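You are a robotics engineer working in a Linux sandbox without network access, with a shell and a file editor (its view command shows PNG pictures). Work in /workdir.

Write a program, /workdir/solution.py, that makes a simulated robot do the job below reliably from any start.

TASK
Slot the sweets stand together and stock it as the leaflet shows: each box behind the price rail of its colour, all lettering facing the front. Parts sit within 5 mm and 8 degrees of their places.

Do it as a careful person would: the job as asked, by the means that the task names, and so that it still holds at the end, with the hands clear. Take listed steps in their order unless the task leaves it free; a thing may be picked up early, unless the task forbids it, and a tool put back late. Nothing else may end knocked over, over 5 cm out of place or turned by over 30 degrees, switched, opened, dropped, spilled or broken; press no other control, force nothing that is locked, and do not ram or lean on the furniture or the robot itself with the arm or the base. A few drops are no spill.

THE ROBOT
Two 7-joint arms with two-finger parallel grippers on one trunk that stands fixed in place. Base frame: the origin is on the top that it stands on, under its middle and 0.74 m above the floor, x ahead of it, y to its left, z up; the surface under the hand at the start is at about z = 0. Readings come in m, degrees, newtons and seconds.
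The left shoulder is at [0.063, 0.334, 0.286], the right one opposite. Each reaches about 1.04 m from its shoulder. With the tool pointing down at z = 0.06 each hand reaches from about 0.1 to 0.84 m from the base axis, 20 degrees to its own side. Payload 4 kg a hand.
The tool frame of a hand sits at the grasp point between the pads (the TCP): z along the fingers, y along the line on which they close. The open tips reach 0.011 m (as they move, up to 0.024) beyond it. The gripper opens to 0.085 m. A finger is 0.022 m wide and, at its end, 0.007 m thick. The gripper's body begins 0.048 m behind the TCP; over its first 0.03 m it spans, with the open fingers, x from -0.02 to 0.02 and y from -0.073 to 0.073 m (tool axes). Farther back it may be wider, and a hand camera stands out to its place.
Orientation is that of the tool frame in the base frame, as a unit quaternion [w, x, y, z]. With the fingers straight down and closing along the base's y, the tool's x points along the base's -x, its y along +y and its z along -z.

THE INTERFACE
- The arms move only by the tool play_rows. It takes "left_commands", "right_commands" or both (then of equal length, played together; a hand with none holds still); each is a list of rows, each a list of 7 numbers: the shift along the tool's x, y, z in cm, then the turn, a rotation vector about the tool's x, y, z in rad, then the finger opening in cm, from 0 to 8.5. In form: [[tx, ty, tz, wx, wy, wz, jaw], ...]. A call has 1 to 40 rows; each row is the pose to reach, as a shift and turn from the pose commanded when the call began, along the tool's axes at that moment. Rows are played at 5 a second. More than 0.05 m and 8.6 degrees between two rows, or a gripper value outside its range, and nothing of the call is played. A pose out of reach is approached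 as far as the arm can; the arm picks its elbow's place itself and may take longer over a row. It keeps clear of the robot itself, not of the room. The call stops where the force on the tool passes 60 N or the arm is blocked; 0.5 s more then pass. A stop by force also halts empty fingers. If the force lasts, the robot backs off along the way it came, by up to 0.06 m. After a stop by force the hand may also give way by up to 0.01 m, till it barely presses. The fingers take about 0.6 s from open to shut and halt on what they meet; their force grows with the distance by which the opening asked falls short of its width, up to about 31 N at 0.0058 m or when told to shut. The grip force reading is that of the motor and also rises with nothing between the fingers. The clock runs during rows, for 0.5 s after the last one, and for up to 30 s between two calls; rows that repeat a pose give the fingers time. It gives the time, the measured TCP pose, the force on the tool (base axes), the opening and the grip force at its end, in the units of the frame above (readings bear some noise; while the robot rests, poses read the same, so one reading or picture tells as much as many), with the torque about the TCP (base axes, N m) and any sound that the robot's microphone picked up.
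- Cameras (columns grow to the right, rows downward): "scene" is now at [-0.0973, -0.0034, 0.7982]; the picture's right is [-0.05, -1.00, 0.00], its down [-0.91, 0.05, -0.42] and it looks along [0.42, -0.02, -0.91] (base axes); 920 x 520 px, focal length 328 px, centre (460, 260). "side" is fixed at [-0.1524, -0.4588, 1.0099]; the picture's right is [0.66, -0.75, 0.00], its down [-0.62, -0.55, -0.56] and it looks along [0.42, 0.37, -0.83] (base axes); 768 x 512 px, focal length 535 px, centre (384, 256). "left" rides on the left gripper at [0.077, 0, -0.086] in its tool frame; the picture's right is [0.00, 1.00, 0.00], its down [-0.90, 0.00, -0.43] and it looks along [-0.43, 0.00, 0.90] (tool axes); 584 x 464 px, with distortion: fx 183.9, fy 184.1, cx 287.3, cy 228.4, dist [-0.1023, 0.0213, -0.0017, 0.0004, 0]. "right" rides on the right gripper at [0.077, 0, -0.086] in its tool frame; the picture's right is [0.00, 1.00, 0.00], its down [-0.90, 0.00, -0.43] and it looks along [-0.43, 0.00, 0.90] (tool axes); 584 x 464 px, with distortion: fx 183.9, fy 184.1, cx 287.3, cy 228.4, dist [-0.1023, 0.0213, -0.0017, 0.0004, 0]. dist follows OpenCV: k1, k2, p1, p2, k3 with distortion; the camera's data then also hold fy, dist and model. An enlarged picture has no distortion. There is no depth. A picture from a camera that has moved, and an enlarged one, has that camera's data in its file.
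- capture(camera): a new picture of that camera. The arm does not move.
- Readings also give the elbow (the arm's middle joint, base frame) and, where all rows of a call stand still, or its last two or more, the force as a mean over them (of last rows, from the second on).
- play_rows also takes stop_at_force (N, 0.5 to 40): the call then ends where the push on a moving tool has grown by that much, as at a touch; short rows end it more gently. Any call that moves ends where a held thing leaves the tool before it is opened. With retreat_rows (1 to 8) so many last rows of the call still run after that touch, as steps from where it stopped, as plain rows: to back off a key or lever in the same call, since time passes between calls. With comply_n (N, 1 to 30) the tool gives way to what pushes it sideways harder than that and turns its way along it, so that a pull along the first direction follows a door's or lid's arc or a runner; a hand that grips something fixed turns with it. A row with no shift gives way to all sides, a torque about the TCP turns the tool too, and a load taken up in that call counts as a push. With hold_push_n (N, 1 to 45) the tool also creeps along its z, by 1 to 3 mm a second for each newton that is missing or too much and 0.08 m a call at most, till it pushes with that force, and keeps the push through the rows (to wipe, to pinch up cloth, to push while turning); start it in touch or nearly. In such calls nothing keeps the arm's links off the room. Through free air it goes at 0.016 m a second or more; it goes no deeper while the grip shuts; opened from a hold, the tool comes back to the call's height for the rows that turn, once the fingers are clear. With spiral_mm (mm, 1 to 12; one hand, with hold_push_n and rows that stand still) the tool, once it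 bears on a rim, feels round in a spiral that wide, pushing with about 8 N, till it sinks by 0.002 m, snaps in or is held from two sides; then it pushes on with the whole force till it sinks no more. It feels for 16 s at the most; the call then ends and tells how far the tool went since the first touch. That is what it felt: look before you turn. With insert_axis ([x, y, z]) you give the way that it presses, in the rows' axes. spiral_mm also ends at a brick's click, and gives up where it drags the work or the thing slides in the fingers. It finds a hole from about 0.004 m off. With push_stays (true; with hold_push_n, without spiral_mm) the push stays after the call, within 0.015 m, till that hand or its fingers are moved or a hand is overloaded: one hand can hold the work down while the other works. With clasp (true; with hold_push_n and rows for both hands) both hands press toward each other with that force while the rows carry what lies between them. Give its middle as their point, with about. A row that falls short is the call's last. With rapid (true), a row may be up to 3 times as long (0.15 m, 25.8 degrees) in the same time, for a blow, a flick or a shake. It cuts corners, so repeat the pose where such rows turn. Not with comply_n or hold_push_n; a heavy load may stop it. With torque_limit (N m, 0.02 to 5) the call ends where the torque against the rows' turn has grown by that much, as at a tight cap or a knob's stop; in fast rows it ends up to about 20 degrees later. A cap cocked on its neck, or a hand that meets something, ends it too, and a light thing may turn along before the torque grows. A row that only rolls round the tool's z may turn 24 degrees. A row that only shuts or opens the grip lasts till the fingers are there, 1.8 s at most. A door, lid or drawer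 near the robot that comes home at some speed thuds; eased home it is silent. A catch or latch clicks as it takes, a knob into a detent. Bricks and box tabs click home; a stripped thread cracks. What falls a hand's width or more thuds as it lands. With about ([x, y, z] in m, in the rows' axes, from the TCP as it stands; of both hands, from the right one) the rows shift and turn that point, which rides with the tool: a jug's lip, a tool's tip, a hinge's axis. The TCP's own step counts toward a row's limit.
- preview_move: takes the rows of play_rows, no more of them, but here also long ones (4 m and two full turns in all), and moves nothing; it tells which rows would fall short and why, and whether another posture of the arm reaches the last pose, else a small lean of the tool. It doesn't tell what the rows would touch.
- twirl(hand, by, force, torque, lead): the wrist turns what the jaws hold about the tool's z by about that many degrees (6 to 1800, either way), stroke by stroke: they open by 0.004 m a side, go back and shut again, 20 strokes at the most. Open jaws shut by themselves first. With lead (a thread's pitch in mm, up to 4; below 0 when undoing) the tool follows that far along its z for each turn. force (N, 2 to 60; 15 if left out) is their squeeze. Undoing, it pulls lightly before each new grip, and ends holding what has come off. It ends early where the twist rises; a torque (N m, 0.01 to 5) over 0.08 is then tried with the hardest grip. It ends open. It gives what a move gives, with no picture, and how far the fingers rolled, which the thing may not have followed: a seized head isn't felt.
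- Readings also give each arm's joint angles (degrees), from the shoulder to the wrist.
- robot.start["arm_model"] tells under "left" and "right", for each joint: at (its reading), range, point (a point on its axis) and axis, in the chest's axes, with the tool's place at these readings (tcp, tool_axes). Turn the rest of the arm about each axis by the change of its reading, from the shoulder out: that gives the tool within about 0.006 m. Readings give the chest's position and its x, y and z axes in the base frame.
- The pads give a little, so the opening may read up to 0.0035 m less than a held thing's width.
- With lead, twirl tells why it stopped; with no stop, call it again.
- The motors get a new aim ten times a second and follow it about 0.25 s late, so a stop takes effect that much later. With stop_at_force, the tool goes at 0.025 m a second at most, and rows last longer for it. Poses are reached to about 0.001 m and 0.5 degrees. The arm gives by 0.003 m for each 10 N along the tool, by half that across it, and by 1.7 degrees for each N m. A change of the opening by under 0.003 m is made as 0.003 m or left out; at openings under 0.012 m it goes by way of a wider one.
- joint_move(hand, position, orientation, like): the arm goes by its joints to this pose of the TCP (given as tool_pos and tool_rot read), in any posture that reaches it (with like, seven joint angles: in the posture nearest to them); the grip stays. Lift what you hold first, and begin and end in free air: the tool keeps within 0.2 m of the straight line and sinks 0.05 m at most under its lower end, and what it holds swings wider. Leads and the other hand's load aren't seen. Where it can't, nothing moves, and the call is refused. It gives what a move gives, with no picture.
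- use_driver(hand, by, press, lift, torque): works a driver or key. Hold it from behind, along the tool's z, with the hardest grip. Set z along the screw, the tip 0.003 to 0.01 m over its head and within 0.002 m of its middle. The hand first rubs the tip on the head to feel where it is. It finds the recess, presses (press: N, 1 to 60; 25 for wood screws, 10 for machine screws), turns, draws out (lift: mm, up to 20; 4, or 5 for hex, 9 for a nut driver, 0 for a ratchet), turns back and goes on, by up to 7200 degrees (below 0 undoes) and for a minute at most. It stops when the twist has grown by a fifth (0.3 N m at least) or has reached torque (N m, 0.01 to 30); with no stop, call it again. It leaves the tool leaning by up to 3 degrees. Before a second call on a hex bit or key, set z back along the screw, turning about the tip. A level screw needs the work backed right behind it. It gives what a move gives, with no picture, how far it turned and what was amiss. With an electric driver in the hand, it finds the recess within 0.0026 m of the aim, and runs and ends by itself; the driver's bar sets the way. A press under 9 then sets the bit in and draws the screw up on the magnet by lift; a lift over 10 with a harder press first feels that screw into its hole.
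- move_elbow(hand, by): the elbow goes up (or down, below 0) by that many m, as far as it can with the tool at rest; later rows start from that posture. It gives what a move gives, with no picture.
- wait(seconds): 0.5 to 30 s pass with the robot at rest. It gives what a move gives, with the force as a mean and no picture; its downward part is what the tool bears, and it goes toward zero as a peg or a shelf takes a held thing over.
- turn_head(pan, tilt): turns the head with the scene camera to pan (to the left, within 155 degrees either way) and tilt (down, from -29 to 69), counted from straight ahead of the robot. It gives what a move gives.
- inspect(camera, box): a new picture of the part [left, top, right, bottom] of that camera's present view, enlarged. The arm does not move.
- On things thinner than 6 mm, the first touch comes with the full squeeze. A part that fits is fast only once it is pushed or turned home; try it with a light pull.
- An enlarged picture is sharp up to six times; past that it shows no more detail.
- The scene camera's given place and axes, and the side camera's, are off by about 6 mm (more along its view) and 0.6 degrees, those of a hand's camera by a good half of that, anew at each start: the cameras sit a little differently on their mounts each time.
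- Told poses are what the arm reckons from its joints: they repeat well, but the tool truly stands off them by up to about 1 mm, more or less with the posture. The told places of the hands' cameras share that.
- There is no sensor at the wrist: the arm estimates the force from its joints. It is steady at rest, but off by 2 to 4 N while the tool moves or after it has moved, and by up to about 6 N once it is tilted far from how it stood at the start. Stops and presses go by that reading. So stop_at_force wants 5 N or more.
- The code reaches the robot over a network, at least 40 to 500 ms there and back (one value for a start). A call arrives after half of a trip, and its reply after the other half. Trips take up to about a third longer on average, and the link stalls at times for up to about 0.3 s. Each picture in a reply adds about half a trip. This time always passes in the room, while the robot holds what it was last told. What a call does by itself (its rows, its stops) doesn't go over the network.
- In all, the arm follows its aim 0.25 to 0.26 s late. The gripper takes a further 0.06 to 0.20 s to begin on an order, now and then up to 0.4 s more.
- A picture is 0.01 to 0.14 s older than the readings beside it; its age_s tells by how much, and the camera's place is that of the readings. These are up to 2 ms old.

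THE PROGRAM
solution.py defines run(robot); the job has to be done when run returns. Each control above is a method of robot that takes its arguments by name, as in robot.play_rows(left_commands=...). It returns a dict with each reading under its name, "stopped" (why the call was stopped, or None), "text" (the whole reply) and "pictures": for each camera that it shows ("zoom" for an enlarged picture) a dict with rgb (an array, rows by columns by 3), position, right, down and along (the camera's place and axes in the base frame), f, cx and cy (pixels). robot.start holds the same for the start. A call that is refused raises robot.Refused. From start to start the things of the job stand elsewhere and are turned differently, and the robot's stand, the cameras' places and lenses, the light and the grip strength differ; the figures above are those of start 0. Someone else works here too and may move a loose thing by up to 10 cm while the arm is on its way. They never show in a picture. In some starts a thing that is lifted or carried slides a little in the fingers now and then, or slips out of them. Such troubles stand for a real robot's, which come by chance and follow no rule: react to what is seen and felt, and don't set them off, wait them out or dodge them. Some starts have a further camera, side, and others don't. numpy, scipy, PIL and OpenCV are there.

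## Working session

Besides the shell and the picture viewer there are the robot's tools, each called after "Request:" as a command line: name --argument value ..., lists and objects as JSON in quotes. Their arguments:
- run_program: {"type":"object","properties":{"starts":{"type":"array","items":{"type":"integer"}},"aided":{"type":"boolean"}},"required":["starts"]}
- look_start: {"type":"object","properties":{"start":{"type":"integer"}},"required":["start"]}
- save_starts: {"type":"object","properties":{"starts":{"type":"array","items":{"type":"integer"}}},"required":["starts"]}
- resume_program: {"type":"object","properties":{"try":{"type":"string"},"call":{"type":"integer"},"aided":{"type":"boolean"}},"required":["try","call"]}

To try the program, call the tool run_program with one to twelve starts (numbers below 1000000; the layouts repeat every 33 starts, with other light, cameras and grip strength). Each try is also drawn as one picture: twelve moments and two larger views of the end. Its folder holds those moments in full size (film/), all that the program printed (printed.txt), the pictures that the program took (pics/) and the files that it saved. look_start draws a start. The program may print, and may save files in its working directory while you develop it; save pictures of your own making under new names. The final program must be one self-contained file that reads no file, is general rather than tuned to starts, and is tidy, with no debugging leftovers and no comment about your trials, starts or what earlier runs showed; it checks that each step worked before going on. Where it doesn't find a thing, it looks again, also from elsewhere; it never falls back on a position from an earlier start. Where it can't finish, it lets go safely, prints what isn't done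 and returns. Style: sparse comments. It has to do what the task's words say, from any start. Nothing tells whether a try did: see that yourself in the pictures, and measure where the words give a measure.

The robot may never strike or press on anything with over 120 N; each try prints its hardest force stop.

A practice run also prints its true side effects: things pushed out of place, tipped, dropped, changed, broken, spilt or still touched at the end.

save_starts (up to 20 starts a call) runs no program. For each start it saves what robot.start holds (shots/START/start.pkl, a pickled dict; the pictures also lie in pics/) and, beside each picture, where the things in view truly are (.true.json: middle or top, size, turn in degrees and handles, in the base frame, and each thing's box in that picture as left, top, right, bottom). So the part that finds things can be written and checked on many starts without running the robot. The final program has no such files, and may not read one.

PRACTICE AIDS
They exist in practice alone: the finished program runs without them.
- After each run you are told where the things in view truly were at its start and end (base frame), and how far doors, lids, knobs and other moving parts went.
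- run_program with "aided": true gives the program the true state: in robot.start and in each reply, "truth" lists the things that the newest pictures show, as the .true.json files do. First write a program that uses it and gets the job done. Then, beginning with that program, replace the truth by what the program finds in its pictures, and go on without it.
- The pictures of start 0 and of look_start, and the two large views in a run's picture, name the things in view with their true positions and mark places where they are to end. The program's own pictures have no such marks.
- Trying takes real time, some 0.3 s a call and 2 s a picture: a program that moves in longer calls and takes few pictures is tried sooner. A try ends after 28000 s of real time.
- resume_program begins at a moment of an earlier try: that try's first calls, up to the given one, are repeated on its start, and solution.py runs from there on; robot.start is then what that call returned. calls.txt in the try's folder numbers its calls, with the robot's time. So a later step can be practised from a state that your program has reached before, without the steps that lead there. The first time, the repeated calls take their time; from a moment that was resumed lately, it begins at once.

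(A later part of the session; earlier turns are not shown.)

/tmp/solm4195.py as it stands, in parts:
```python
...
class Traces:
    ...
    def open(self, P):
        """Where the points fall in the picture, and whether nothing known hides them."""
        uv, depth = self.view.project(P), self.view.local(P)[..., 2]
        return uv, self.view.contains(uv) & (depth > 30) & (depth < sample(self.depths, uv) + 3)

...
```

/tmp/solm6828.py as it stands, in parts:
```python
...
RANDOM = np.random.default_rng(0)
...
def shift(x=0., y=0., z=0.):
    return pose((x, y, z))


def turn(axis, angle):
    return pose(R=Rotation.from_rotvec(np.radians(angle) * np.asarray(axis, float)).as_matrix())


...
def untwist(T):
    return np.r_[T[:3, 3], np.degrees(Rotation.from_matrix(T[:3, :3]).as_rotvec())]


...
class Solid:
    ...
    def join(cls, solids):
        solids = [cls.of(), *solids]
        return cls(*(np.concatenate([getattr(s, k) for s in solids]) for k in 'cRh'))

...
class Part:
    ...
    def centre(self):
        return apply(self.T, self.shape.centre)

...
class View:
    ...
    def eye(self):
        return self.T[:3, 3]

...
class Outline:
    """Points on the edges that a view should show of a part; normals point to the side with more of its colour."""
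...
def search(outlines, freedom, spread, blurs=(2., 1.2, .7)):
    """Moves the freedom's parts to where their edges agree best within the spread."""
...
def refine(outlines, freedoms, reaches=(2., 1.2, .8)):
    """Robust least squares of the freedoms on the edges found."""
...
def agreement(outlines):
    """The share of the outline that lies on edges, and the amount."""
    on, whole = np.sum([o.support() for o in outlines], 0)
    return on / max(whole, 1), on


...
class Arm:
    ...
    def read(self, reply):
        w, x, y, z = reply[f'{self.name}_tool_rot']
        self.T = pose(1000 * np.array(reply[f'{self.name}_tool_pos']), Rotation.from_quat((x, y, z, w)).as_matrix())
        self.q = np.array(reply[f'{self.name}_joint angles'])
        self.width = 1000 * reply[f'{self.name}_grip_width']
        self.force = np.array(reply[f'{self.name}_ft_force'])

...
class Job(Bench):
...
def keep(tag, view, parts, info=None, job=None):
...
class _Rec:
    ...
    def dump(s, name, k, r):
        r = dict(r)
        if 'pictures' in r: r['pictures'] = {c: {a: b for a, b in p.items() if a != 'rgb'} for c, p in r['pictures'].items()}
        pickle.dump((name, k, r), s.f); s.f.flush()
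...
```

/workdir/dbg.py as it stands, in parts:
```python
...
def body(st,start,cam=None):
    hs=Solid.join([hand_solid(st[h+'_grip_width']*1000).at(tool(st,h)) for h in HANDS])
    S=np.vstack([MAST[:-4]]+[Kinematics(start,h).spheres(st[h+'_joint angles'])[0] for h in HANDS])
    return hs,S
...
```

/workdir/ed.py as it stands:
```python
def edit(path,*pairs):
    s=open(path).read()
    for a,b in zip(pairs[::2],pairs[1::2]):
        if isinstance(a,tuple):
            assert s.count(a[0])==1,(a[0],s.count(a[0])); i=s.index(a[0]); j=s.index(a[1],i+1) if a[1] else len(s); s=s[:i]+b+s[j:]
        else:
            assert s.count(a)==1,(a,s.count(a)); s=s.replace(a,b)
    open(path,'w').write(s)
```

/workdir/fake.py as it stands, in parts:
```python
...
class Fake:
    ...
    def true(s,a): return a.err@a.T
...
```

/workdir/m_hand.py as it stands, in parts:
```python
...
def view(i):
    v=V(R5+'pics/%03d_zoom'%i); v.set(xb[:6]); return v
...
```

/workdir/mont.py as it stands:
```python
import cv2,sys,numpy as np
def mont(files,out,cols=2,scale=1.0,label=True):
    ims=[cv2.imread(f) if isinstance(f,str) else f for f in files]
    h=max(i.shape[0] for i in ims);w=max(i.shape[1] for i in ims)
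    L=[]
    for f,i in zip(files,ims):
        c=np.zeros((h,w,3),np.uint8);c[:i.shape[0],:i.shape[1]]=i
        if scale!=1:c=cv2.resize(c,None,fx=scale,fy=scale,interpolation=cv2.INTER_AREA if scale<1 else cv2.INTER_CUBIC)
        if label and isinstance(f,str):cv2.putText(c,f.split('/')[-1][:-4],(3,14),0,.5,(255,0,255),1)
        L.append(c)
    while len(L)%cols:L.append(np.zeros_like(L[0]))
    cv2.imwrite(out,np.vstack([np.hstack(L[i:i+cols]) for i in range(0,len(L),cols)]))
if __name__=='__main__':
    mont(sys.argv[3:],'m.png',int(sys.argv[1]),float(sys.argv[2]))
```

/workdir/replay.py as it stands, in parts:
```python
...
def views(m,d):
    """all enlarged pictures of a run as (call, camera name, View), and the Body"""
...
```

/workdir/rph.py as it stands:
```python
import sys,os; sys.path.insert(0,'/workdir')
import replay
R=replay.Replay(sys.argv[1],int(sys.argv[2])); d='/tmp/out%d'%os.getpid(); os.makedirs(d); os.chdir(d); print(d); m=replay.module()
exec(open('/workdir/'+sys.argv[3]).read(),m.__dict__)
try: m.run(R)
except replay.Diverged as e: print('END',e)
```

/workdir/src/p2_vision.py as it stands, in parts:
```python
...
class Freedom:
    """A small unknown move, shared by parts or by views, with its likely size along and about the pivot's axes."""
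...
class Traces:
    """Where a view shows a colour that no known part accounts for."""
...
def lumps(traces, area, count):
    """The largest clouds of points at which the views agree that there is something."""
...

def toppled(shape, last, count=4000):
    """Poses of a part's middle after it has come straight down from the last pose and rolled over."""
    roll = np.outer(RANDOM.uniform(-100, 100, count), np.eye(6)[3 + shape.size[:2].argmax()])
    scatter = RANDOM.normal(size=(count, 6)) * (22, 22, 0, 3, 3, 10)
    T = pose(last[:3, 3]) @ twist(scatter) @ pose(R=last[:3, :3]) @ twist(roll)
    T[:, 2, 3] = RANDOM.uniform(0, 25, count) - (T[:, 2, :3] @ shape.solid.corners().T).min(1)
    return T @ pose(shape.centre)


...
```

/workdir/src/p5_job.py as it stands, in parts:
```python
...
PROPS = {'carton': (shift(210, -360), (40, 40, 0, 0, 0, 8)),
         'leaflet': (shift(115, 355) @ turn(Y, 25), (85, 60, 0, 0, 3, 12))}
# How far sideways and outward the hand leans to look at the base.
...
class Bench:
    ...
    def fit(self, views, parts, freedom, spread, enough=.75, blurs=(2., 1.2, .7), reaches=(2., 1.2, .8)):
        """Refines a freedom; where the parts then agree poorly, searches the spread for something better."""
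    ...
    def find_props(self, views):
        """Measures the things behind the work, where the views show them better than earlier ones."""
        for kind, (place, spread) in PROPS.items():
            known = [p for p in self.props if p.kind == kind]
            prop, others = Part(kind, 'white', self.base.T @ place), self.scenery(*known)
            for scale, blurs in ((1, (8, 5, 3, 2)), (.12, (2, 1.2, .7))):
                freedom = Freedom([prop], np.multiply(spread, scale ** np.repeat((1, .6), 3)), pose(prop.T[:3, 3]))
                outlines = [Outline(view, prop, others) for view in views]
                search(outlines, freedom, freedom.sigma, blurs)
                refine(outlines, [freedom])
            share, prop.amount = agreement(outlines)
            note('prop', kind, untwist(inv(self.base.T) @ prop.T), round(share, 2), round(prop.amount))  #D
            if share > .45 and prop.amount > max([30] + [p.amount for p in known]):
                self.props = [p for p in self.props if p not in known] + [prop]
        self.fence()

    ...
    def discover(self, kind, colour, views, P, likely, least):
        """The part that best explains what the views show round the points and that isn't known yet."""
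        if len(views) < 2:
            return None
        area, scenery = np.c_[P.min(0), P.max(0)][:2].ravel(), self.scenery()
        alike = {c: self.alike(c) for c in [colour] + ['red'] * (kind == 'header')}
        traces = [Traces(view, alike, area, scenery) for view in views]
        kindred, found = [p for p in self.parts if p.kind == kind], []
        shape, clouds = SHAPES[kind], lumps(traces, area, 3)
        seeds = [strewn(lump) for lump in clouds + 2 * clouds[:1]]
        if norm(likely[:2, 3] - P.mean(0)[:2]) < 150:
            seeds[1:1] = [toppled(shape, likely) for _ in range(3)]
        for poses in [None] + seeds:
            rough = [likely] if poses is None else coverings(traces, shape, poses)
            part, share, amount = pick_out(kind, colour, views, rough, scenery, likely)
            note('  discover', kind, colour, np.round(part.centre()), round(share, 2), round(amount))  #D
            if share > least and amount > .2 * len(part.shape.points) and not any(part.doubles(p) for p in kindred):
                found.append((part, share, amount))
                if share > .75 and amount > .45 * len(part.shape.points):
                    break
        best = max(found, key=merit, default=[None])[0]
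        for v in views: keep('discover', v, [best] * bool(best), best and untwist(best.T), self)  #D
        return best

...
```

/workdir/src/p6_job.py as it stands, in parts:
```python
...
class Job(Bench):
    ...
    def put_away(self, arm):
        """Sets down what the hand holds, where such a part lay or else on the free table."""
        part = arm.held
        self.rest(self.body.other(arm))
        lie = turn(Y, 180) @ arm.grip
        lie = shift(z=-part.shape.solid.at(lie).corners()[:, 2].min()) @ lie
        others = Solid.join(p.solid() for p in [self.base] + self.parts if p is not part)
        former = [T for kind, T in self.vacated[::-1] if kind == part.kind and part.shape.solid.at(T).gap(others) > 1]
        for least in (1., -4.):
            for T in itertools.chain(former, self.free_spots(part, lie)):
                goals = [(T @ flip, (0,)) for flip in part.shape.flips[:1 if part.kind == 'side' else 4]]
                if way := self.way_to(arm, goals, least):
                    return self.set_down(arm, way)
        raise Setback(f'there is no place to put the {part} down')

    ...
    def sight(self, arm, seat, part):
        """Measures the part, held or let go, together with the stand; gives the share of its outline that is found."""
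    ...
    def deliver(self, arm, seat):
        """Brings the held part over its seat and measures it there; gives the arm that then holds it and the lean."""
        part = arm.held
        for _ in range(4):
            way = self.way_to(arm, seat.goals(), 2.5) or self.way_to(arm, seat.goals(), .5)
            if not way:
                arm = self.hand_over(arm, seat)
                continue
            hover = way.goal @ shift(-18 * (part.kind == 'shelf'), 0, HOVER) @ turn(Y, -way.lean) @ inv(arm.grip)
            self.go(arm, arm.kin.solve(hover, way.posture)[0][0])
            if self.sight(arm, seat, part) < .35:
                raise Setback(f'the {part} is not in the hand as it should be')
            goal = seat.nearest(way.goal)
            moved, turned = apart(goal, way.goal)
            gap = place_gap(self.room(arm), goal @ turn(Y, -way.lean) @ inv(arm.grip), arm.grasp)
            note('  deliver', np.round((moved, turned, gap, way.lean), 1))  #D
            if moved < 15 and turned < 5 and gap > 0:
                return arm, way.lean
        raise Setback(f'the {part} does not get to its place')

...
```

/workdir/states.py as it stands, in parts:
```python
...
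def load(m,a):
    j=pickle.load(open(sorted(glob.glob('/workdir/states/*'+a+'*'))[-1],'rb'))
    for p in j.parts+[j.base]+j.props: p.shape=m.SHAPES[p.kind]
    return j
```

```bash
cd /workdir; cat > /tmp/e.py <<'E'
from ed import edit
edit('src/p6_job.py',
'''        part = arm.held
        play = Freedom([part], (3, .4, 3, .2, 2.5, .2), arm.T @ shift(z=12))
        for spread, enough in (((4, 1, 5, .4, 3, .4), .9), ((14, 1, 24, .4, 14, .4), .7),
                               ((.45 * part.shape.size.max(), .5, 4, .2, 3, .2), .66)):
            self.fit(views, [part], play, spread, enough, (1.5, .9, .5), (1.5, 1.))
        return play
''','''        part, results = arm.held, []
        play = Freedom([part], (3, .4, 3, .2, 2.5, .2), arm.T @ shift(z=12))
        self.fit(views, [part], play, (4, 1, 5, .4, 3, .4), .9, (1.5, .9, .5), (1.5, 1.))
        near, v = part.T, play.v
        for spread, enough in (((14, 1, 24, .4, 14, .4), .7), ((.45 * part.shape.size.max(), .5, 5, .2, 3, .2), .85)):
            part.T, play.v = near, v.copy()
            share, _ = self.fit(views, [part], play, spread, enough, (1.5, .9, .5), (1.5, 1.))
            results.append((share - .03 * len(results), part.T, play.v))
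        _, part.T, play.v = max(results, key=lambda r: r[0])
        return play
''')
edit('src/p6_job.py','if self.sight(arm, seat, part) < .35:',"if self.sight(arm, seat, part) < (.6 if part.kind == 'shelf' else .45):")
edit('src/p2_vision.py','def toppled(shape, last, count=4000):','def toppled(shape, last, slant, count=4000):',
 '(22, 22, 0, 3, 3, 10)','(22, 22, 0, slant, slant, 10)')
edit('src/p5_job.py','[toppled(shape, likely) for _ in range(3)]','[toppled(shape, likely, slant) for slant in (3, 3, 25, 3, 25)]')
E
PYTHONPATH=/workdir python3 /tmp/e.py
(timeout 570 python3 rph.py runs/020_start141 999 hk_slide.py > /tmp/a1.txt 2>&1 &  timeout 570 python3 rph.py runs/020_start146 999 hk_slide.py > /tmp/a2.txt 2>&1; wait); grep -h "HAND\|Diverged:" /tmp/a1.txt /tmp/a2.txt | sed 's/old [-0-9.]*\/[0-9.]* //g'
```

```text
HAND 43 side 2 0.75 d0 new 0.1/0.78 | d25 new 0.1/0.78 | d-45 new 0.2/0.78
HAND 63 side 2 0.75 d0 new 0.0/0.76 | d25 new 0.1/0.74 | d-45 new 0.6/0.73
HAND 111 shelf 2 1.00 d0 new -0.0/1.00 | d25 new 0.0/1.00 | d-45 new 0.0/1.00
HAND 161 shelf 2 0.98 d0 new 0.0/0.98 | d25 new 0.0/0.98 | d-45 new 0.0/0.98
HAND 200 shelf 2 0.99 d0 new 0.0/0.99 | d25 new 0.0/0.99 | d-45 new 0.2/0.95
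HAND 221 header 2 0.84 d0 new 0.0/0.89 | d25 new 0.0/0.93 | d-45 new 0.0/0.91
HAND 242 rail 2 0.68 d0 new -0.1/0.71 | d25 new -0.0/0.71 | d-45 new -0.1/0.71
HAND 262 rail 2 0.66 d0 new -1.4/0.76 | d25 new -1.4/0.68 | d-45 new -1.3/0.68
HAND 280 rail 2 0.76 d0 new 1.0/0.80 | d25 new 0.9/0.80 | d-45 new 0.1/0.89
HAND 300 box 1 0.96 d0 new 0.4/0.92 | d18 new 0.5/0.92 | d-18 new -0.5/0.92
HAND 361 box 1 0.98 d0 new -0.3/1.00 | d18 new 0.1/0.99 | d-18 new -0.4/1.00
HAND 383 box 1 0.98 d0 new 0.0/0.97 | d18 new -0.1/0.97 | d-18 new -6.6/0.97
HAND 401 box 1 0.98 d0 new -0.0/0.98 | d18 new -0.0/0.98 | d-18 new -0.1/0.98
HAND 419 box 1 0.97 d0 new 0.0/0.97 | d18 new 0.1/0.97 | d-18 new -0.6/0.97
HAND 438 box 1 1.00 d0 new 0.1/1.00 | d18 new 0.4/1.00 | d-18 new -2.3/1.00
HAND 506 box 1 0.97 d0 new 0.0/0.94 | d18 new 0.6/0.97 | d-18 new -5.3/0.97
HAND 529 box 1 0.95 d0 new -0.0/0.95 | d18 new -0.0/0.95 | d-18 new -1.2/0.94
HAND 547 box 1 0.95 d0 new -0.0/0.94 | d18 new 0.7/0.97 | d-18 new -8.6/0.94
HAND 44 side 3 0.72 d0 new -0.0/0.71 | d25 new -0.0/0.72 | d-45 new -0.1/0.74
HAND 66 side 2 0.74 d0 new -0.0/0.74 | d25 new 0.2/0.74 | d-45 new -0.0/0.74
HAND 88 shelf 2 0.99 d0 new 0.0/0.99 | d25 new 0.0/0.99 | d-45 new -0.0/0.99
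HAND 112 shelf 2 0.95 d0 new -0.0/0.95 | d25 new -0.0/0.95 | d-45 new -0.1/0.95
HAND 135 shelf 2 0.94 d0 new -0.0/0.94 | d25 new -0.0/0.94 | d-45 new -0.0/0.94
HAND 155 header 2 0.76 d0 new -0.1/0.77 | d25 new -0.0/0.77 | d-45 new -0.0/0.77
HAND 176 rail 2 0.67 d0 new -0.1/0.69 | d25 new -0.1/0.68 | d-45 new -28.3/0.59
HAND 198 rail 2 0.76 d0 new -0.0/0.77 | d25 new -0.1/0.76 | d-45 new -0.0/0.83
replay.Diverged: 238: play_rows but recorded joint_move
```

```bash
cd /workdir; cat > hk_slant.py <<'E'
def _old(self, arm, views):
    part = arm.held
    play = Freedom([part], (3, .4, 3, .2, 2.5, .2), arm.T @ shift(z=12))
    self.fit(views, [part], play, (4, 1, 5, .4, 3, .4), .9, (1.5, .9, .5), (1.5, 1.))
    self.fit(views, [part], play, (14, 1, 24, .4, 14, .4), .7, (1.5, .9, .5), (1.5, 1.))
    return play
Job.in_hand = _old
_s = Job.sight
Job.sight = lambda self, arm, seat, part: max(_s(self, arm, seat, part), .61 * bool(arm.held))
_d = Job.discover
def _disc(self, kind, colour, views, P, likely, least):
    if _N[0] > 185:
        pickle.dump((self.base, self.parts, self.props, self.rack, kind, colour, views, P, likely, least), open('/tmp/slant%d.pkl' % _N[0], 'wb')) if 0 else None
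        st = RANDOM.bit_generator.state
        for k in range(4):
            t = time.process_time()
            r = _d(self, kind, colour, views, P, likely, least)
            print('DISC', _N[0], r and np.round(r.centre()), r and np.round(untwist(r.T)), round(time.process_time() - t), flush=True)
    return _d(self, kind, colour, views, P, likely, least)
Job.discover = _disc
E
timeout 570 python3 rph.py runs/020_start150 192 hk_slant.py > /tmp/a1.txt 2>&1; grep "DISC\|Diverged:\|^/tmp" /tmp/a1.txt; d=$(grep -m1 "^/tmp/out" /tmp/a1.txt); grep -A60 "lost white shelf \[ 46" $d/log.txt | grep "free" | head -40
```

```text
/tmp/out6886
DISC 191 None None 33
DISC 191 [ 474. -105.   80.] [ 473. -109.   85. -140.   -5.   -9.] 31
DISC 191 None None 30
DISC 191 None None 31
DISC 191 None None 32
DISC 191 [ 415. -142.   60.] [ 414. -142.   54.   -0.    3.   -0.] 31
DISC 191 None None 30
DISC 191 None None 31
replay.Diverged: end of record
[191 379s 40s]     free [ 466. -143.  128.    2. -175.    8.] 0.30/62 gap -7.7 level []
[191 379s 44s]     free [638. -44. 102.  74. 113.  38.] 0.28/34 gap 17.8 level []
[191 379s 47s]     free [ 422. -140.   59.   -0.  -67.   -0.] 0.63/65 gap -16.8 level []
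[191 379s 50s]     free [ 423. -140.   59.   -0.  -67.   -0.] 0.64/68 gap -16.9 level []
[191 379s 53s]     free [ 466.  -74.  122. -141.    1.   -1.] 0.34/61 gap 1.2 level []
```

```bash
cd /workdir; cat > hk_slant2.py <<'E'
exec(open('/workdir/hk_slant.py').read().split('_d = Job.discover')[0])
_d = Job.discover
def _disc(self, kind, colour, views, P, likely, least):
    if _N[0] > 185:
        area, scenery = np.c_[P.min(0), P.max(0)][:2].ravel(), self.scenery()
        alike = {c: self.alike(c) for c in [colour]}
        traces = [Traces(view, alike, area, scenery) for view in views]
        for i, t in enumerate(traces):
            cv2.imwrite('/tmp/tr%d.png' % i, np.uint8(np.clip(t.signs * 80 + 128, 0, 255)))
            cv2.imwrite('/tmp/tv%d.png' % i, t.view.rgb[..., ::-1])
        for l in lumps(traces, area, 3): print('LUMP', len(l), l.min(0), l.max(0))
        self.body.robot = None
        sys.modules['solm']._state = (self, kind, colour, views, P, likely, least)
        raise KeyboardInterrupt
    return _d(self, kind, colour, views, P, likely, least)
import sys
Job.discover = _disc
E
grep -n "self\.[a-z_]* *[,=]" src/p2_vision.py | sed -n 1,20p; timeout 570 python3 rph.py runs/020_start150 192 hk_slant2.py 2>&1 | grep -a "LUMP\|Error"; python3 mont.py 3 0.75 /tmp/tv0.png /tmp/tv1.png /tmp/tv2.png /tmp/tr0.png /tmp/tr1.png /tmp/tr2.png
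```

```text
28:        self.lens = {k: v for k, v in picture.items() if k != 'rgb'}
29:        self.size = picture['rgb'].shape[1::-1]
30:        self.offset = np.eye(4)
33:        self.gains = np.ones(3)
38:                self.gains = 1 / np.median(grey / grey.mean(1, keepdims=True), 0)
56:        self.told = told_pose(picture)
58:        self.f, self.middle = picture['f'], np.array([picture['cx'], picture['cy']])
59:        self.size = np.array(picture['rgb'].shape[1::-1])
60:        self.hands, self.arms = hands.grown(1.5), arms
63:        self.rgb = cv2.GaussianBlur(rgb / np.float32(level), (0, 0), .8)
64:        self.cache, self.gradients = {}, {}
87:        ok[ok] = ~(Solid.join([self.hands, scenery]).hides(self.eye, near) | spheres_hide(self.arms, self.eye, near))
108:            rays = np.c_[(np.c_[u.ravel(), v.ravel()] - self.middle) / self.f, np.ones(u.size)]
110:            self.cache['rays'] = ends, u.shape, ~(self.hands.hides(self.eye, ends) | spheres_hide(self.arms, self.eye, ends))
112:        depths = np.float32(FAR * clear * (1 if scenery is None else scenery.entry(self.eye, ends))).reshape(shape)
151:        self.view, self.part, self.points = view, part, shape.points[use]
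152:        self.index = shape.index[use]  #D
157:        self.normals = n * np.sign(((view.project(P + inward) - uv) * n).sum(1))[:, None]
158:        self.crease = crease[use]
159:        self.weights = np.where(self.crease, .4, 1.)
LUMP 14984 [ 337.43 -179.9     2.  ] [727.43  42.1  224.  ]
LUMP 131 [ 691.43 -383.9    80.  ] [ 727.43 -191.9   116.  ]
LUMP 423 [ 559.43 -233.9   164.  ] [ 649.43 -107.9   224.  ]
```

View /workdir/m.png

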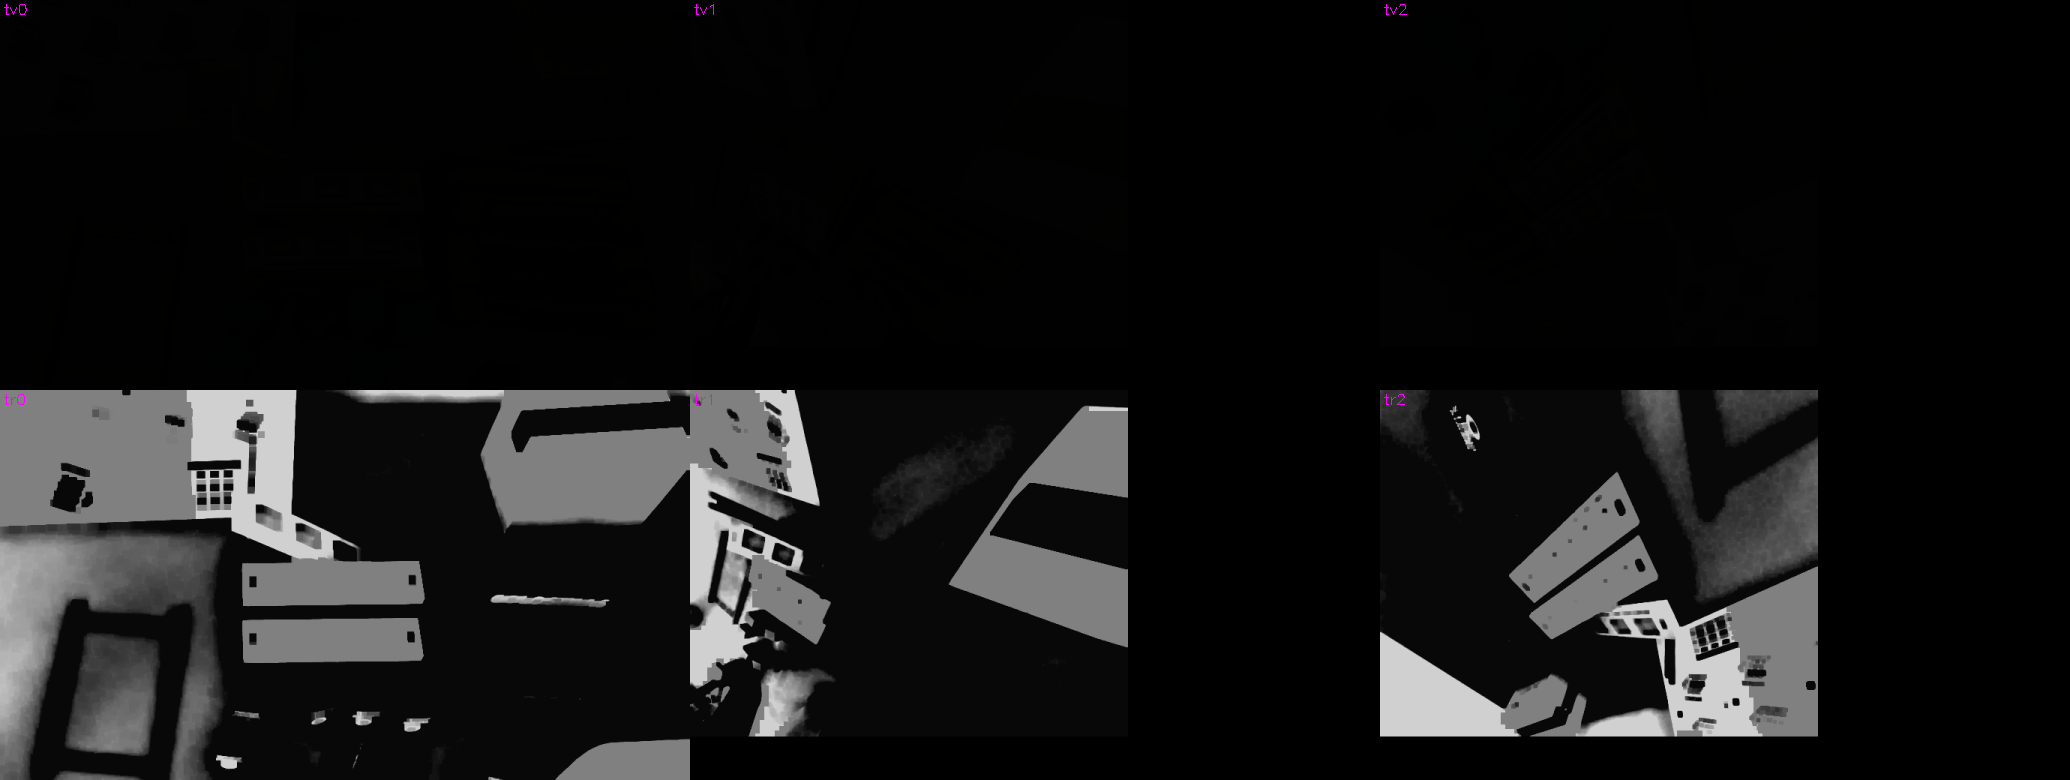

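```bash
cd /workdir; for d in runs/017* runs/019* runs/020*; do echo -n "$(basename $d): "; grep "prop leaflet" $d/log.txt | sed -E 's/.*\[ *([-0-9.]+) +([-0-9.]+) +[-0-9.]+ +[-0-9.]+ +([-0-9.]+) +([-0-9.]+) *\] ([0-9.]+) ([0-9]+)/\1 \2 \4 \5 \6/' | awk '{printf "(%d,%d,%d %.2f/%d) ",$1,$2,$3,$4,$5}' | cut -c1-170; echo; done | grep -v '^$'; grep -n "leaflet" src/p1_geom.py; python3 - <<'E'
import json,glob
f=sorted(glob.glob('/workdir/shots/*/pics/*scene*.true.json'))[0]
t=json.load(open(f)); t=t['things'] if isinstance(t,dict) else t
print([x['name'] for x in t])
E
```

```text
017_start111: (151,375,0 0.51/65) (115,355,0 0.00/0) (115,355,0 0.00/0) (26,345,9 0.01/0) (9,352,12 0.06/3) (15,364,11 0.10/3) (127,348,-4 0.41/7) (115,355,0 0.00/0) (151,288,0 0.40/17
017_start112: (171,322,0 0.72/84) (136,281,-2 0.53/35) (169,323,0 0.47/51) (167,324,0 0.41/47) (169,323,-1 0.48/24) (170,322,0 0.60/30) (200,321,-6 0.67/25) (20,346,4 0.28/20) 
017_start113: (131,383,0 0.69/89) (134,395,0 1.00/22) (135,402,0 1.00/19) (136,400,1 0.65/33) (136,434,0 1.00/5) (115,355,0 0.00/0) (136,355,0 0.85/11) (130,383,0 0.75/66) (133,393,0 1
017_start114: (49,398,0 0.86/119) (138,341,1 0.08/1) (49,399,0 0.94/90) (115,355,0 0.00/0) (50,400,0 1.00/43) (52,399,0 0.83/39) (49,398,0 0.95/57) 
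017_start115: (153,346,-1 0.75/95) (156,356,-1 0.65/36) (152,344,-1 0.78/91) (155,348,-4 1.00/30) (150,348,-1 0.94/17) (151,348,-1 0.82/18) (156,354,-1 0.73/52) 
017_start116: (131,352,0 0.67/85) (134,369,-1 0.90/19) (115,355,0 0.00/0) (126,352,0 1.00/13) (126,325,-6 0.87/17) (124,352,-1 0.66/40) (135,352,-1 1.00/11) (134,351,-1 0.71/48) (115,3
017_start117: (154,390,1 0.43/55) (229,352,8 0.65/23) (154,359,2 0.75/15) (48,280,6 0.48/11) (80,340,1 0.29/4) (154,389,1 0.78/36) 
017_start118: (150,278,-1 0.73/91) (115,355,0 0.00/0) (161,279,-1 0.51/57) (115,355,0 0.00/0) (186,355,2 0.00/0) (159,274,-2 0.90/22) (181,295,-1 0.86/19) 
017_start132: (162,340,-2 0.75/101) (98,282,-2 0.38/7) (165,340,-2 0.70/70) (52,356,12 0.40/5) (115,355,0 0.00/0) (164,341,-2 0.89/49) (166,343,-2 0.88/44) (43,399,12 0.44/20) 
017_start133: (75,392,-5 0.58/80) (77,393,-5 1.00/31) (76,392,-5 0.60/89) (78,393,-5 0.96/23) (75,391,-5 0.54/31) (79,391,-5 0.95/37) (77,391,-5 1.00/18) 
017_start134: (136,345,2 0.69/88) (168,323,-10 0.93/13) (135,347,3 1.00/19) (134,344,3 0.53/49) (180,343,-8 0.93/14) (63,363,0 0.08/1) (137,345,3 0.85/29) 
017_start135: (120,361,-2 0.71/98) (122,369,-3 1.00/19) (119,360,-2 0.97/35) (122,361,-3 0.75/27) (123,361,-3 0.55/36) (118,360,-3 1.00/16) 
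019_start136: (121,357,0 0.60/79) (116,355,1 1.00/5) (118,356,0 0.81/55) 
019_start137: (149,322,-3 0.75/94) (149,322,-2 0.96/24) 
019_start138: (136,336,0 0.75/89) 
019_start139: (123,346,-2 0.64/85) 
020_start140: (102,336,9 0.81/110) (101,336,9 0.81/67) (104,336,9 0.81/30) (101,339,9 0.90/76) (99,351,9 1.00/26) (102,336,9 0.97/57) (102,336,9 0.92/59) (101,336,9 0.79/57) 
020_start141: (95,386,-7 0.68/93) (92,387,-8 0.76/96) (92,386,-7 0.68/66) (93,386,-8 0.86/65) (89,354,-7 0.81/13) (92,387,-7 0.89/81) 
020_start142: (104,403,-8 0.67/91) (102,404,-9 0.85/72) (101,404,-8 0.68/55) (103,403,-9 0.64/55) 
020_start143: (132,383,-3 0.71/89) (132,384,-4 0.76/71) (130,383,-3 0.68/27) (132,385,-4 0.88/76) (133,385,-4 0.77/52) 
020_start144: (153,375,0 0.35/44) (153,324,0 0.66/30) (151,303,0 0.63/33) (155,325,-1 0.62/32) (154,341,0 0.46/35) 
020_start145: (169,322,0 0.86/102) (56,283,1 0.16/8) (170,321,0 0.65/73) (168,322,0 0.65/64) (167,321,0 0.74/64) 
020_start146: (131,382,0 0.73/91) (130,382,0 0.90/64) (131,381,0 0.62/56) (134,380,0 0.98/46) (134,380,0 0.80/70) 
020_start147: (49,398,0 0.78/108) (52,400,0 0.91/78) (52,399,0 0.73/33) (46,397,0 0.81/47) (50,397,0 0.84/76) 
020_start148: (153,343,-1 0.58/61) (153,346,-1 0.74/65) (154,344,-1 0.93/60) (153,346,-1 0.92/57) 
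020_start149: (131,352,0 0.69/86) (132,352,-1 0.83/44) (129,352,-1 0.64/49) (130,352,0 0.65/53) (131,353,-1 0.62/52) (128,353,0 0.54/34) 
020_start150: (154,390,1 0.37/47) (154,390,1 0.47/42) (153,389,1 0.53/35) (154,294,1 0.53/49) (115,355,0 0.00/0) (153,362,1 0.83/10) (115,355,0 0.00/0) (115,355,0 0.00/0) (156,307,1 0.
020_start151: (152,278,-1 0.74/91) (150,276,-1 0.59/60) (151,278,-1 0.80/49) (115,355,0 0.00/0) (26,339,-2 0.43/19) (150,278,-1 0.60/56) (150,290,-1 0.88/36) 
273:    'leaflet': Shape(block(3, 420, 310), (-1.5, 60, -210, 210, 0, 310), creased=False),
['stepped side', 'stepped side', 'white shelf', 'red price rail', 'toffee box', 'toffee box', 'toffee box', 'white shelf', 'green price rail', 'mint box', 'mint box', 'mint box', 'white shelf', 'blue price rail', 'gum box', 'gum box']
```

```bash
cd /workdir; sed -n '/^class Shape/,/^class Part/p' src/p1_geom.py; sed -n 135,198p src/p2_vision.py
```

```text
class Shape:
    def __init__(self, edges, *spans, creased=True):
        self.creased = creased
        self.solid = Solid.of(*spans)
        corners = self.solid.corners()
        self.size = np.ptp(corners, axis=0)
        self.centre = corners.min(0) + self.size / 2
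        self.flips = [pose(self.centre) @ turn(axis, 180) @ pose(-self.centre) for axis in (np.zeros(3), X, Y, Z)]
        self.per_mm = np.r_[1, 1, 1, np.degrees(2.5 / np.sqrt(self.size @ self.size - self.size ** 2))]
        edges = np.array(edges)
        lengths = norm(edges[:, 3:6] - edges[:, :3], axis=1)
        counts = np.clip(np.round(1.4 * np.sqrt(lengths)), 3, 18).astype(int)
        t = np.concatenate([(np.arange(n) + 1) / (n + 1) for n in counts])[:, None]
        e = np.repeat(edges, counts, 0)
        self.points = e[:, :3] * (1 - t) + e[:, 3:6] * t
        self.along = unit(e[:, 3:6] - e[:, :3])
        self.normals = e[:, 6:12].reshape(-1, 2, 3)
        self.widths = e[:, 12:]
        self.index = np.repeat(np.arange(len(edges)), counts)  #D
        self.edges = edges  #D


SHAPES = {
    'base': Shape(block(224, 240, BASE_TOP) + rim(-110, -100, -85, 85, BASE_TOP, 0)
                  + [e for y in (-SIDE_Y, SIDE_Y) for e in rim(-102.7, 102.7, y - 4.6, y + 4.6, BASE_TOP, SLOT_DEPTH)],
                  (-112, 112, -120, 120, 0, BASE_TOP)),
    'side': Shape(prism(side_outline(), X, Z, 8),
                  *[(x - 30, 102, -4, 4, 0, z) for x, z in zip(STEP_X, STEP_Z)],
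                  *[(x - 8, x + 8, -4, 4, z, z + TAB_HEIGHT) for x, z in zip(STEP_X, STEP_Z)],
                  (80, 102, -4, 4, 102, 185), (80, 86, -4, 4, 185, POST_TOP), (96, 102, -4, 4, 185, POST_TOP)),
    'shelf': Shape(block(56, 220, SHELF_TOP) + rim(-24, -19, -85.7, 85.7, SHELF_TOP, GROOVE_DEPTH)
                   + [e for y in (-SIDE_Y, SIDE_Y) for e in rim(-8.7, 8.7, y - 4.75, y + 4.75, SHELF_TOP, SHELF_TOP)]
                   + [e for y in (-POCKET_PITCH, 0, POCKET_PITCH)
                      for e in rim(-11.15, 21.15, y - 21.15, y + 21.15, SHELF_TOP, POCKET_DEPTH)],
                   (-28, 28, -110, 110, 0, SHELF_TOP)),
    'header': Shape(prism(header_outline(), Y, Z, 5), (-2.5, 2.5, -115, 115, 15, 62), (-2.5, 2.5, -91, 91, 0, 15),
                    (-2.5, 2.5, -115, -105, 0, 15), (-2.5, 2.5, 105, 115, 0, 15)),
    'rail': Shape(block(4, 170, 26), (-2, 2, -85, 85, 0, 26)),
    'box': Shape(block(30, 40, 56, .45), (-15, 15, -20, 20, 0, 56), creased=False),
    'carton': Shape(block(146, 198, 126), (-73, 73, -99, 99, 0, 126), creased=False),
    'leaflet': Shape(block(3, 420, 310), (-1.5, 60, -210, 210, 0, 310), creased=False),
}


class Part:
class Outline:
    """Points on the edges that a view should show of a part; normals point to the side with more of its colour."""

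    def __init__(self, view, part, scenery):
        shape, R = part.shape, part.T[:3, :3]
        P, normals = apply(part.T, shape.points), shape.normals @ R.T
        facing = (normals * unit(view.eye - P)[:, None]).sum(2)
        printed = shape.widths[:, 1] == 0
        seen = (facing * np.maximum(shape.widths, .1) * view.scale(part.centre()) > 1.2)
        seen[printed, 1] = False
        up = normals[..., 2]
        crease = seen.all(1)
        wide = (facing * shape.widths).min(1) * view.scale(part.centre()) > 3
        owner = np.where(crease, up.argmax(1), seen.argmax(1))
        use = seen.any(1) & (~crease | (wide & (abs(up[:, 0] - up[:, 1]) > .5) & shape.creased))
        use[use] = view.shows(P[use], Solid.join([scenery, part.solid().grown(-.25 if shape.creased else -.7)]))
        self.view, self.part, self.points = view, part, shape.points[use]
        self.index = shape.index[use]  #D
        P, inward = P[use], -normals[use, 1 - owner[use]]
        uv = view.project(P)
        t = unit(view.project(P + shape.along[use] @ R.T) - uv)
        n = t[:, ::-1] * (1, -1)
        self.normals = n * np.sign(((view.project(P + inward) - uv) * n).sum(1))[:, None]
        self.crease = crease[use]
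        self.weights = np.where(self.crease, .4, 1.)

    def world(self):
        return apply(self.part.T, self.points)

    def score(self, moves, blur):
        """How well the picture's edges agree after each of these moves of the part."""
        if not len(self.points):
            return np.zeros(len(moves))
        every = len(self.points) // 160 + 1
        P = self.world()[::every] @ moves[:, :3, :3].transpose(0, 2, 1) + moves[:, None, :3, 3]
        slopes = self.view.slopes(self.part.colour, blur * self.view.scale(self.part.centre()))
        rise = (sample(slopes, self.view.project(P)) * self.normals[::every]).sum(2)
        rise = np.where(self.crease[::every], np.maximum(rise, -.5 * rise), rise)
        return np.tanh(2.5 * rise) @ self.weights[::every] * every

    def match(self, reach):
        """The distance in pixels from each point to the nearest fitting edge, and how clear that edge is."""
        view = self.view
        reach = max(1.5, reach * view.scale(self.part.centre()))
        steps = np.arange(-np.ceil(reach) - 2, np.ceil(reach) + 2.1, .5)
        line = view.project(self.world())[:, None] + self.normals[:, None] * steps[:, None]
        rgb, tone = sample(view.rgb, line), sample(view.tone(self.part.colour), line)
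        change = norm(rgb[:, 3:-1] - rgb[:, 1:-3], axis=2)
        rise = np.tanh(5 * (tone[:, 4:] - tone[:, :-4]))[:, 1:-1]
        rise[self.crease] = np.maximum(rise, -.5 * rise)[self.crease]
        a, b, c = change[:, :-2], change[:, 1:-1], change[:, 2:]
        steps = steps[3:-3]
        clear = (b >= a) * (b > c) * np.maximum(rise, 0)
        i, k = np.arange(len(line)), (clear * np.sqrt(b) * np.exp(-(steps / reach) ** 2)).argmax(1)
        a, b, c = a[i, k], b[i, k], c[i, k]
        return steps[k] + .25 * np.clip((a - c) / np.minimum(a - 2 * b + c, -1e-6), -2, 2), clear[i, k]

    def support(self):
        """The weight of the points that lie on an edge, and of all of them."""
        if not len(self.points):
            return 0., 0.
        off, clear = self.match(1.)
        near = abs(off) < max(1., .8 * self.view.scale(self.part.centre()))
        return float(self.weights @ (near * np.clip(3 * clear - .3, 0, 1))), float(self.weights.sum())
```

```bash
cd /workdir; cat > /tmp/e.py <<'E'
from ed import edit
edit('src/p5_job.py',
'''                search(outlines, freedom, freedom.sigma, blurs)
                refine(outlines, [freedom])
            share, prop.amount = agreement(outlines)
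''','''                search(outlines, freedom, freedom.sigma, blurs)
                refine(outlines, [freedom])
                slide = Freedom([prop], (1, 1.5 * spread[1], 0, 0, .2, .5))
                search(outlines, slide, slide.sigma * (scale == 1), (3, 2, 1.2))
            share, prop.amount = agreement(outlines)
''',"shift(115, 355) @ turn(Y, 25), (85, 60, 0, 0, 3, 12)","shift(115, 340) @ turn(Y, 24), (80, 75, 0, 0, 3, 12)")
E
PYTHONPATH=/workdir python3 /tmp/e.py
cat > hk_prop.py <<'E'
_fp = Job.find_props
def _f(self, views):
    out = []
    for k in range(5):
        self.props = []
        n = []
        globals()['note'] = lambda *a: n.append(a)
        _fp(self, views)
        out.append(' '.join('(%d,%d,%d %.2f/%d)' % (*a[2][[0, 1, 5]], a[3], a[4]) for a in n if a[0] == 'prop' and a[1] == 'leaflet'))
        c = [a for a in n if a[1] == 'carton'][0]
        out[-1] += '%.2f' % c[3]
    print('PROP', ' '.join(out), flush=True); os._exit(0)
import os
Job.find_props = _f
E
for p in "020_start150 020_start144" "017_start117 017_start111" "020_start151 020_start147" "020_start140 020_start142" "017_start133 020_start148"; do for d in $p; do (echo $d $(python3 rph.py runs/$d 40 hk_prop.py 2>&1 | grep -a "PROP\|Error")) & done; wait; done
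```

```text
020_start144 PROP (151,340,0 0.41/52)0.67 (150,340,0 0.42/53)0.67 (151,340,0 0.42/52)0.67 (151,340,0 0.43/54)0.67 (151,340,0 0.43/55)0.67
020_start150 PROP (160,244,1 0.68/85)0.62 (157,246,1 0.68/86)0.62 (158,246,1 0.67/84)0.62 (157,245,1 0.68/87)0.62 (161,244,1 0.67/85)0.62
017_start117 PROP (160,245,1 0.69/86)0.62 (158,244,1 0.77/97)0.61 (159,245,1 0.75/94)0.62 (160,245,1 0.71/90)0.62 (158,244,1 0.77/97)0.62
017_start111 PROP (151,339,0 0.55/70)0.74 (151,339,0 0.55/70)0.74 (151,305,0 0.58/75)0.74 (150,339,0 0.55/70)0.74 (151,339,0 0.55/70)0.74
020_start147 PROP (53,398,0 0.63/91)0.68 (53,398,0 0.64/92)0.68 (53,398,0 0.63/91)0.68 (53,398,0 0.64/93)0.68 (53,398,0 0.64/92)0.68
020_start151 PROP (150,278,-1 0.75/92)0.67 (149,278,-1 0.75/92)0.67 (150,278,-1 0.75/91)0.67 (150,278,-1 0.75/91)0.67 (150,278,-1 0.75/92)0.67
020_start142 PROP (104,403,-8 0.66/90)0.79 (104,403,-8 0.66/90)0.78 (105,403,-8 0.66/91)0.77 (105,403,-8 0.67/92)0.78 (104,403,-8 0.65/89)0.79
020_start140 PROP (102,336,9 0.80/108)0.63 (102,336,9 0.81/110)0.63 (102,336,9 0.81/109)0.63 (102,336,9 0.81/110)0.63 (102,336,9 0.80/108)0.63
017_start133 PROP (75,392,-5 0.59/82)0.65 (75,392,-5 0.57/79)0.65 (75,392,-5 0.59/82)0.65 (79,392,-5 0.77/107)0.65 (79,392,-5 0.77/107)0.65
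020_start148 PROP (153,343,-1 0.58/61)0.72 (153,347,-1 0.71/75)0.72 (153,347,-1 0.71/75)0.72 (153,343,-1 0.58/61)0.72 (153,343,-1 0.58/61)0.71
```

```bash
cd /workdir; cat > hk_prop2.py <<'E'
_fp = Job.find_props
def _f(self, views):
    _fp(self, views)
    for v in views[:2]: keep('props', v, self.props + [Part('leaflet', 'white', self.base.T @ shift(151, 340) @ turn(Y, 23))], None, self)
    p = Part('leaflet', 'white', np.eye(4))
    for y in range(200, 420, 5):
        best = (0,)
        p.T = self.base.T @ shift(151, y) @ turn(Y, 23)
        o = [Outline(v, p, self.scenery(*self.props)) for v in views]
        refine(o, [Freedom([p], (3, 2, 0, 0, 1, 1))])
        print('Y', y, np.round(agreement([Outline(v, p, self.scenery(*self.props)) for v in views]), 2), np.round(untwist(inv(self.base.T) @ p.T)))
    os._exit(0)
import os, sys
sys.stdout.reconfigure(line_buffering=True)
Job.find_props = _f
E
python3 rph.py runs/020_start144 40 hk_prop2.py > /tmp/a1.txt 2>&1; d=$(grep -m1 "^/tmp/out" /tmp/a1.txt); grep "^Y" /tmp/a1.txt | awk 'NR%2==1' ; python3 mont.py 2 1 $d/*props*
```

```text
Y 200 [ 0.47 60.29] [152. 202.  -1.  -0.  21.  -0.]
Y 210 [ 0.53 66.7 ] [152. 209.  -1.  -0.  21.  -0.]
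Y 220 [ 0.57 72.5 ] [153. 219.  -1.  -0.  21.  -0.]
Y 230 [ 0.69 86.53] [153. 229.  -1.  -0.  21.  -0.]
Y 240 [ 0.57 72.15] [153. 239.  -1.  -0.  21.  -0.]
Y 250 [ 0.47 60.21] [153. 250.  -1.  -0.  21.  -0.]
Y 260 [ 0.44 56.33] [153. 260.  -1.  -0.  21.  -0.]
Y 270 [ 0.45 58.19] [153. 269.  -1.  -0.  21.  -0.]
Y 280 [ 0.44 56.13] [153. 280.  -1.  -0.  21.  -0.]
Y 290 [ 0.43 55.19] [153. 288.  -1.  -0.  21.  -0.]
Y 300 [ 0.41 52.26] [153. 301.  -1.  -0.  21.  -0.]
Y 310 [ 0.45 57.12] [153. 310.  -1.  -0.  21.  -0.]
Y 320 [ 0.38 47.7 ] [153. 320.  -1.  -0.  21.  -1.]
Y 330 [ 0.35 44.62] [154. 330.  -1.  -0.  21.  -1.]
Y 340 [ 0.45 55.78] [154. 340.  -1.  -0.  21.  -1.]
Y 350 [ 0.33 41.13] [154. 350.  -1.  -0.  21.  -0.]
Y 360 [ 0.35 44.11] [154. 358.  -1.  -0.  21.  -1.]
Y 370 [ 0.36 46.17] [154. 370.  -1.  -0.  21.  -1.]
Y 380 [ 0.32 40.91] [154. 381.  -1.  -0.  21.  -1.]
Y 390 [ 0.32 40.77] [153. 390.  -1.  -0.  21.  -0.]
Y 400 [ 0.32 41.02] [154. 401.  -1.  -0.  21.  -1.]
Y 410 [ 0.3  36.97] [153. 410.  -1.  -0.  21.  -0.]
```

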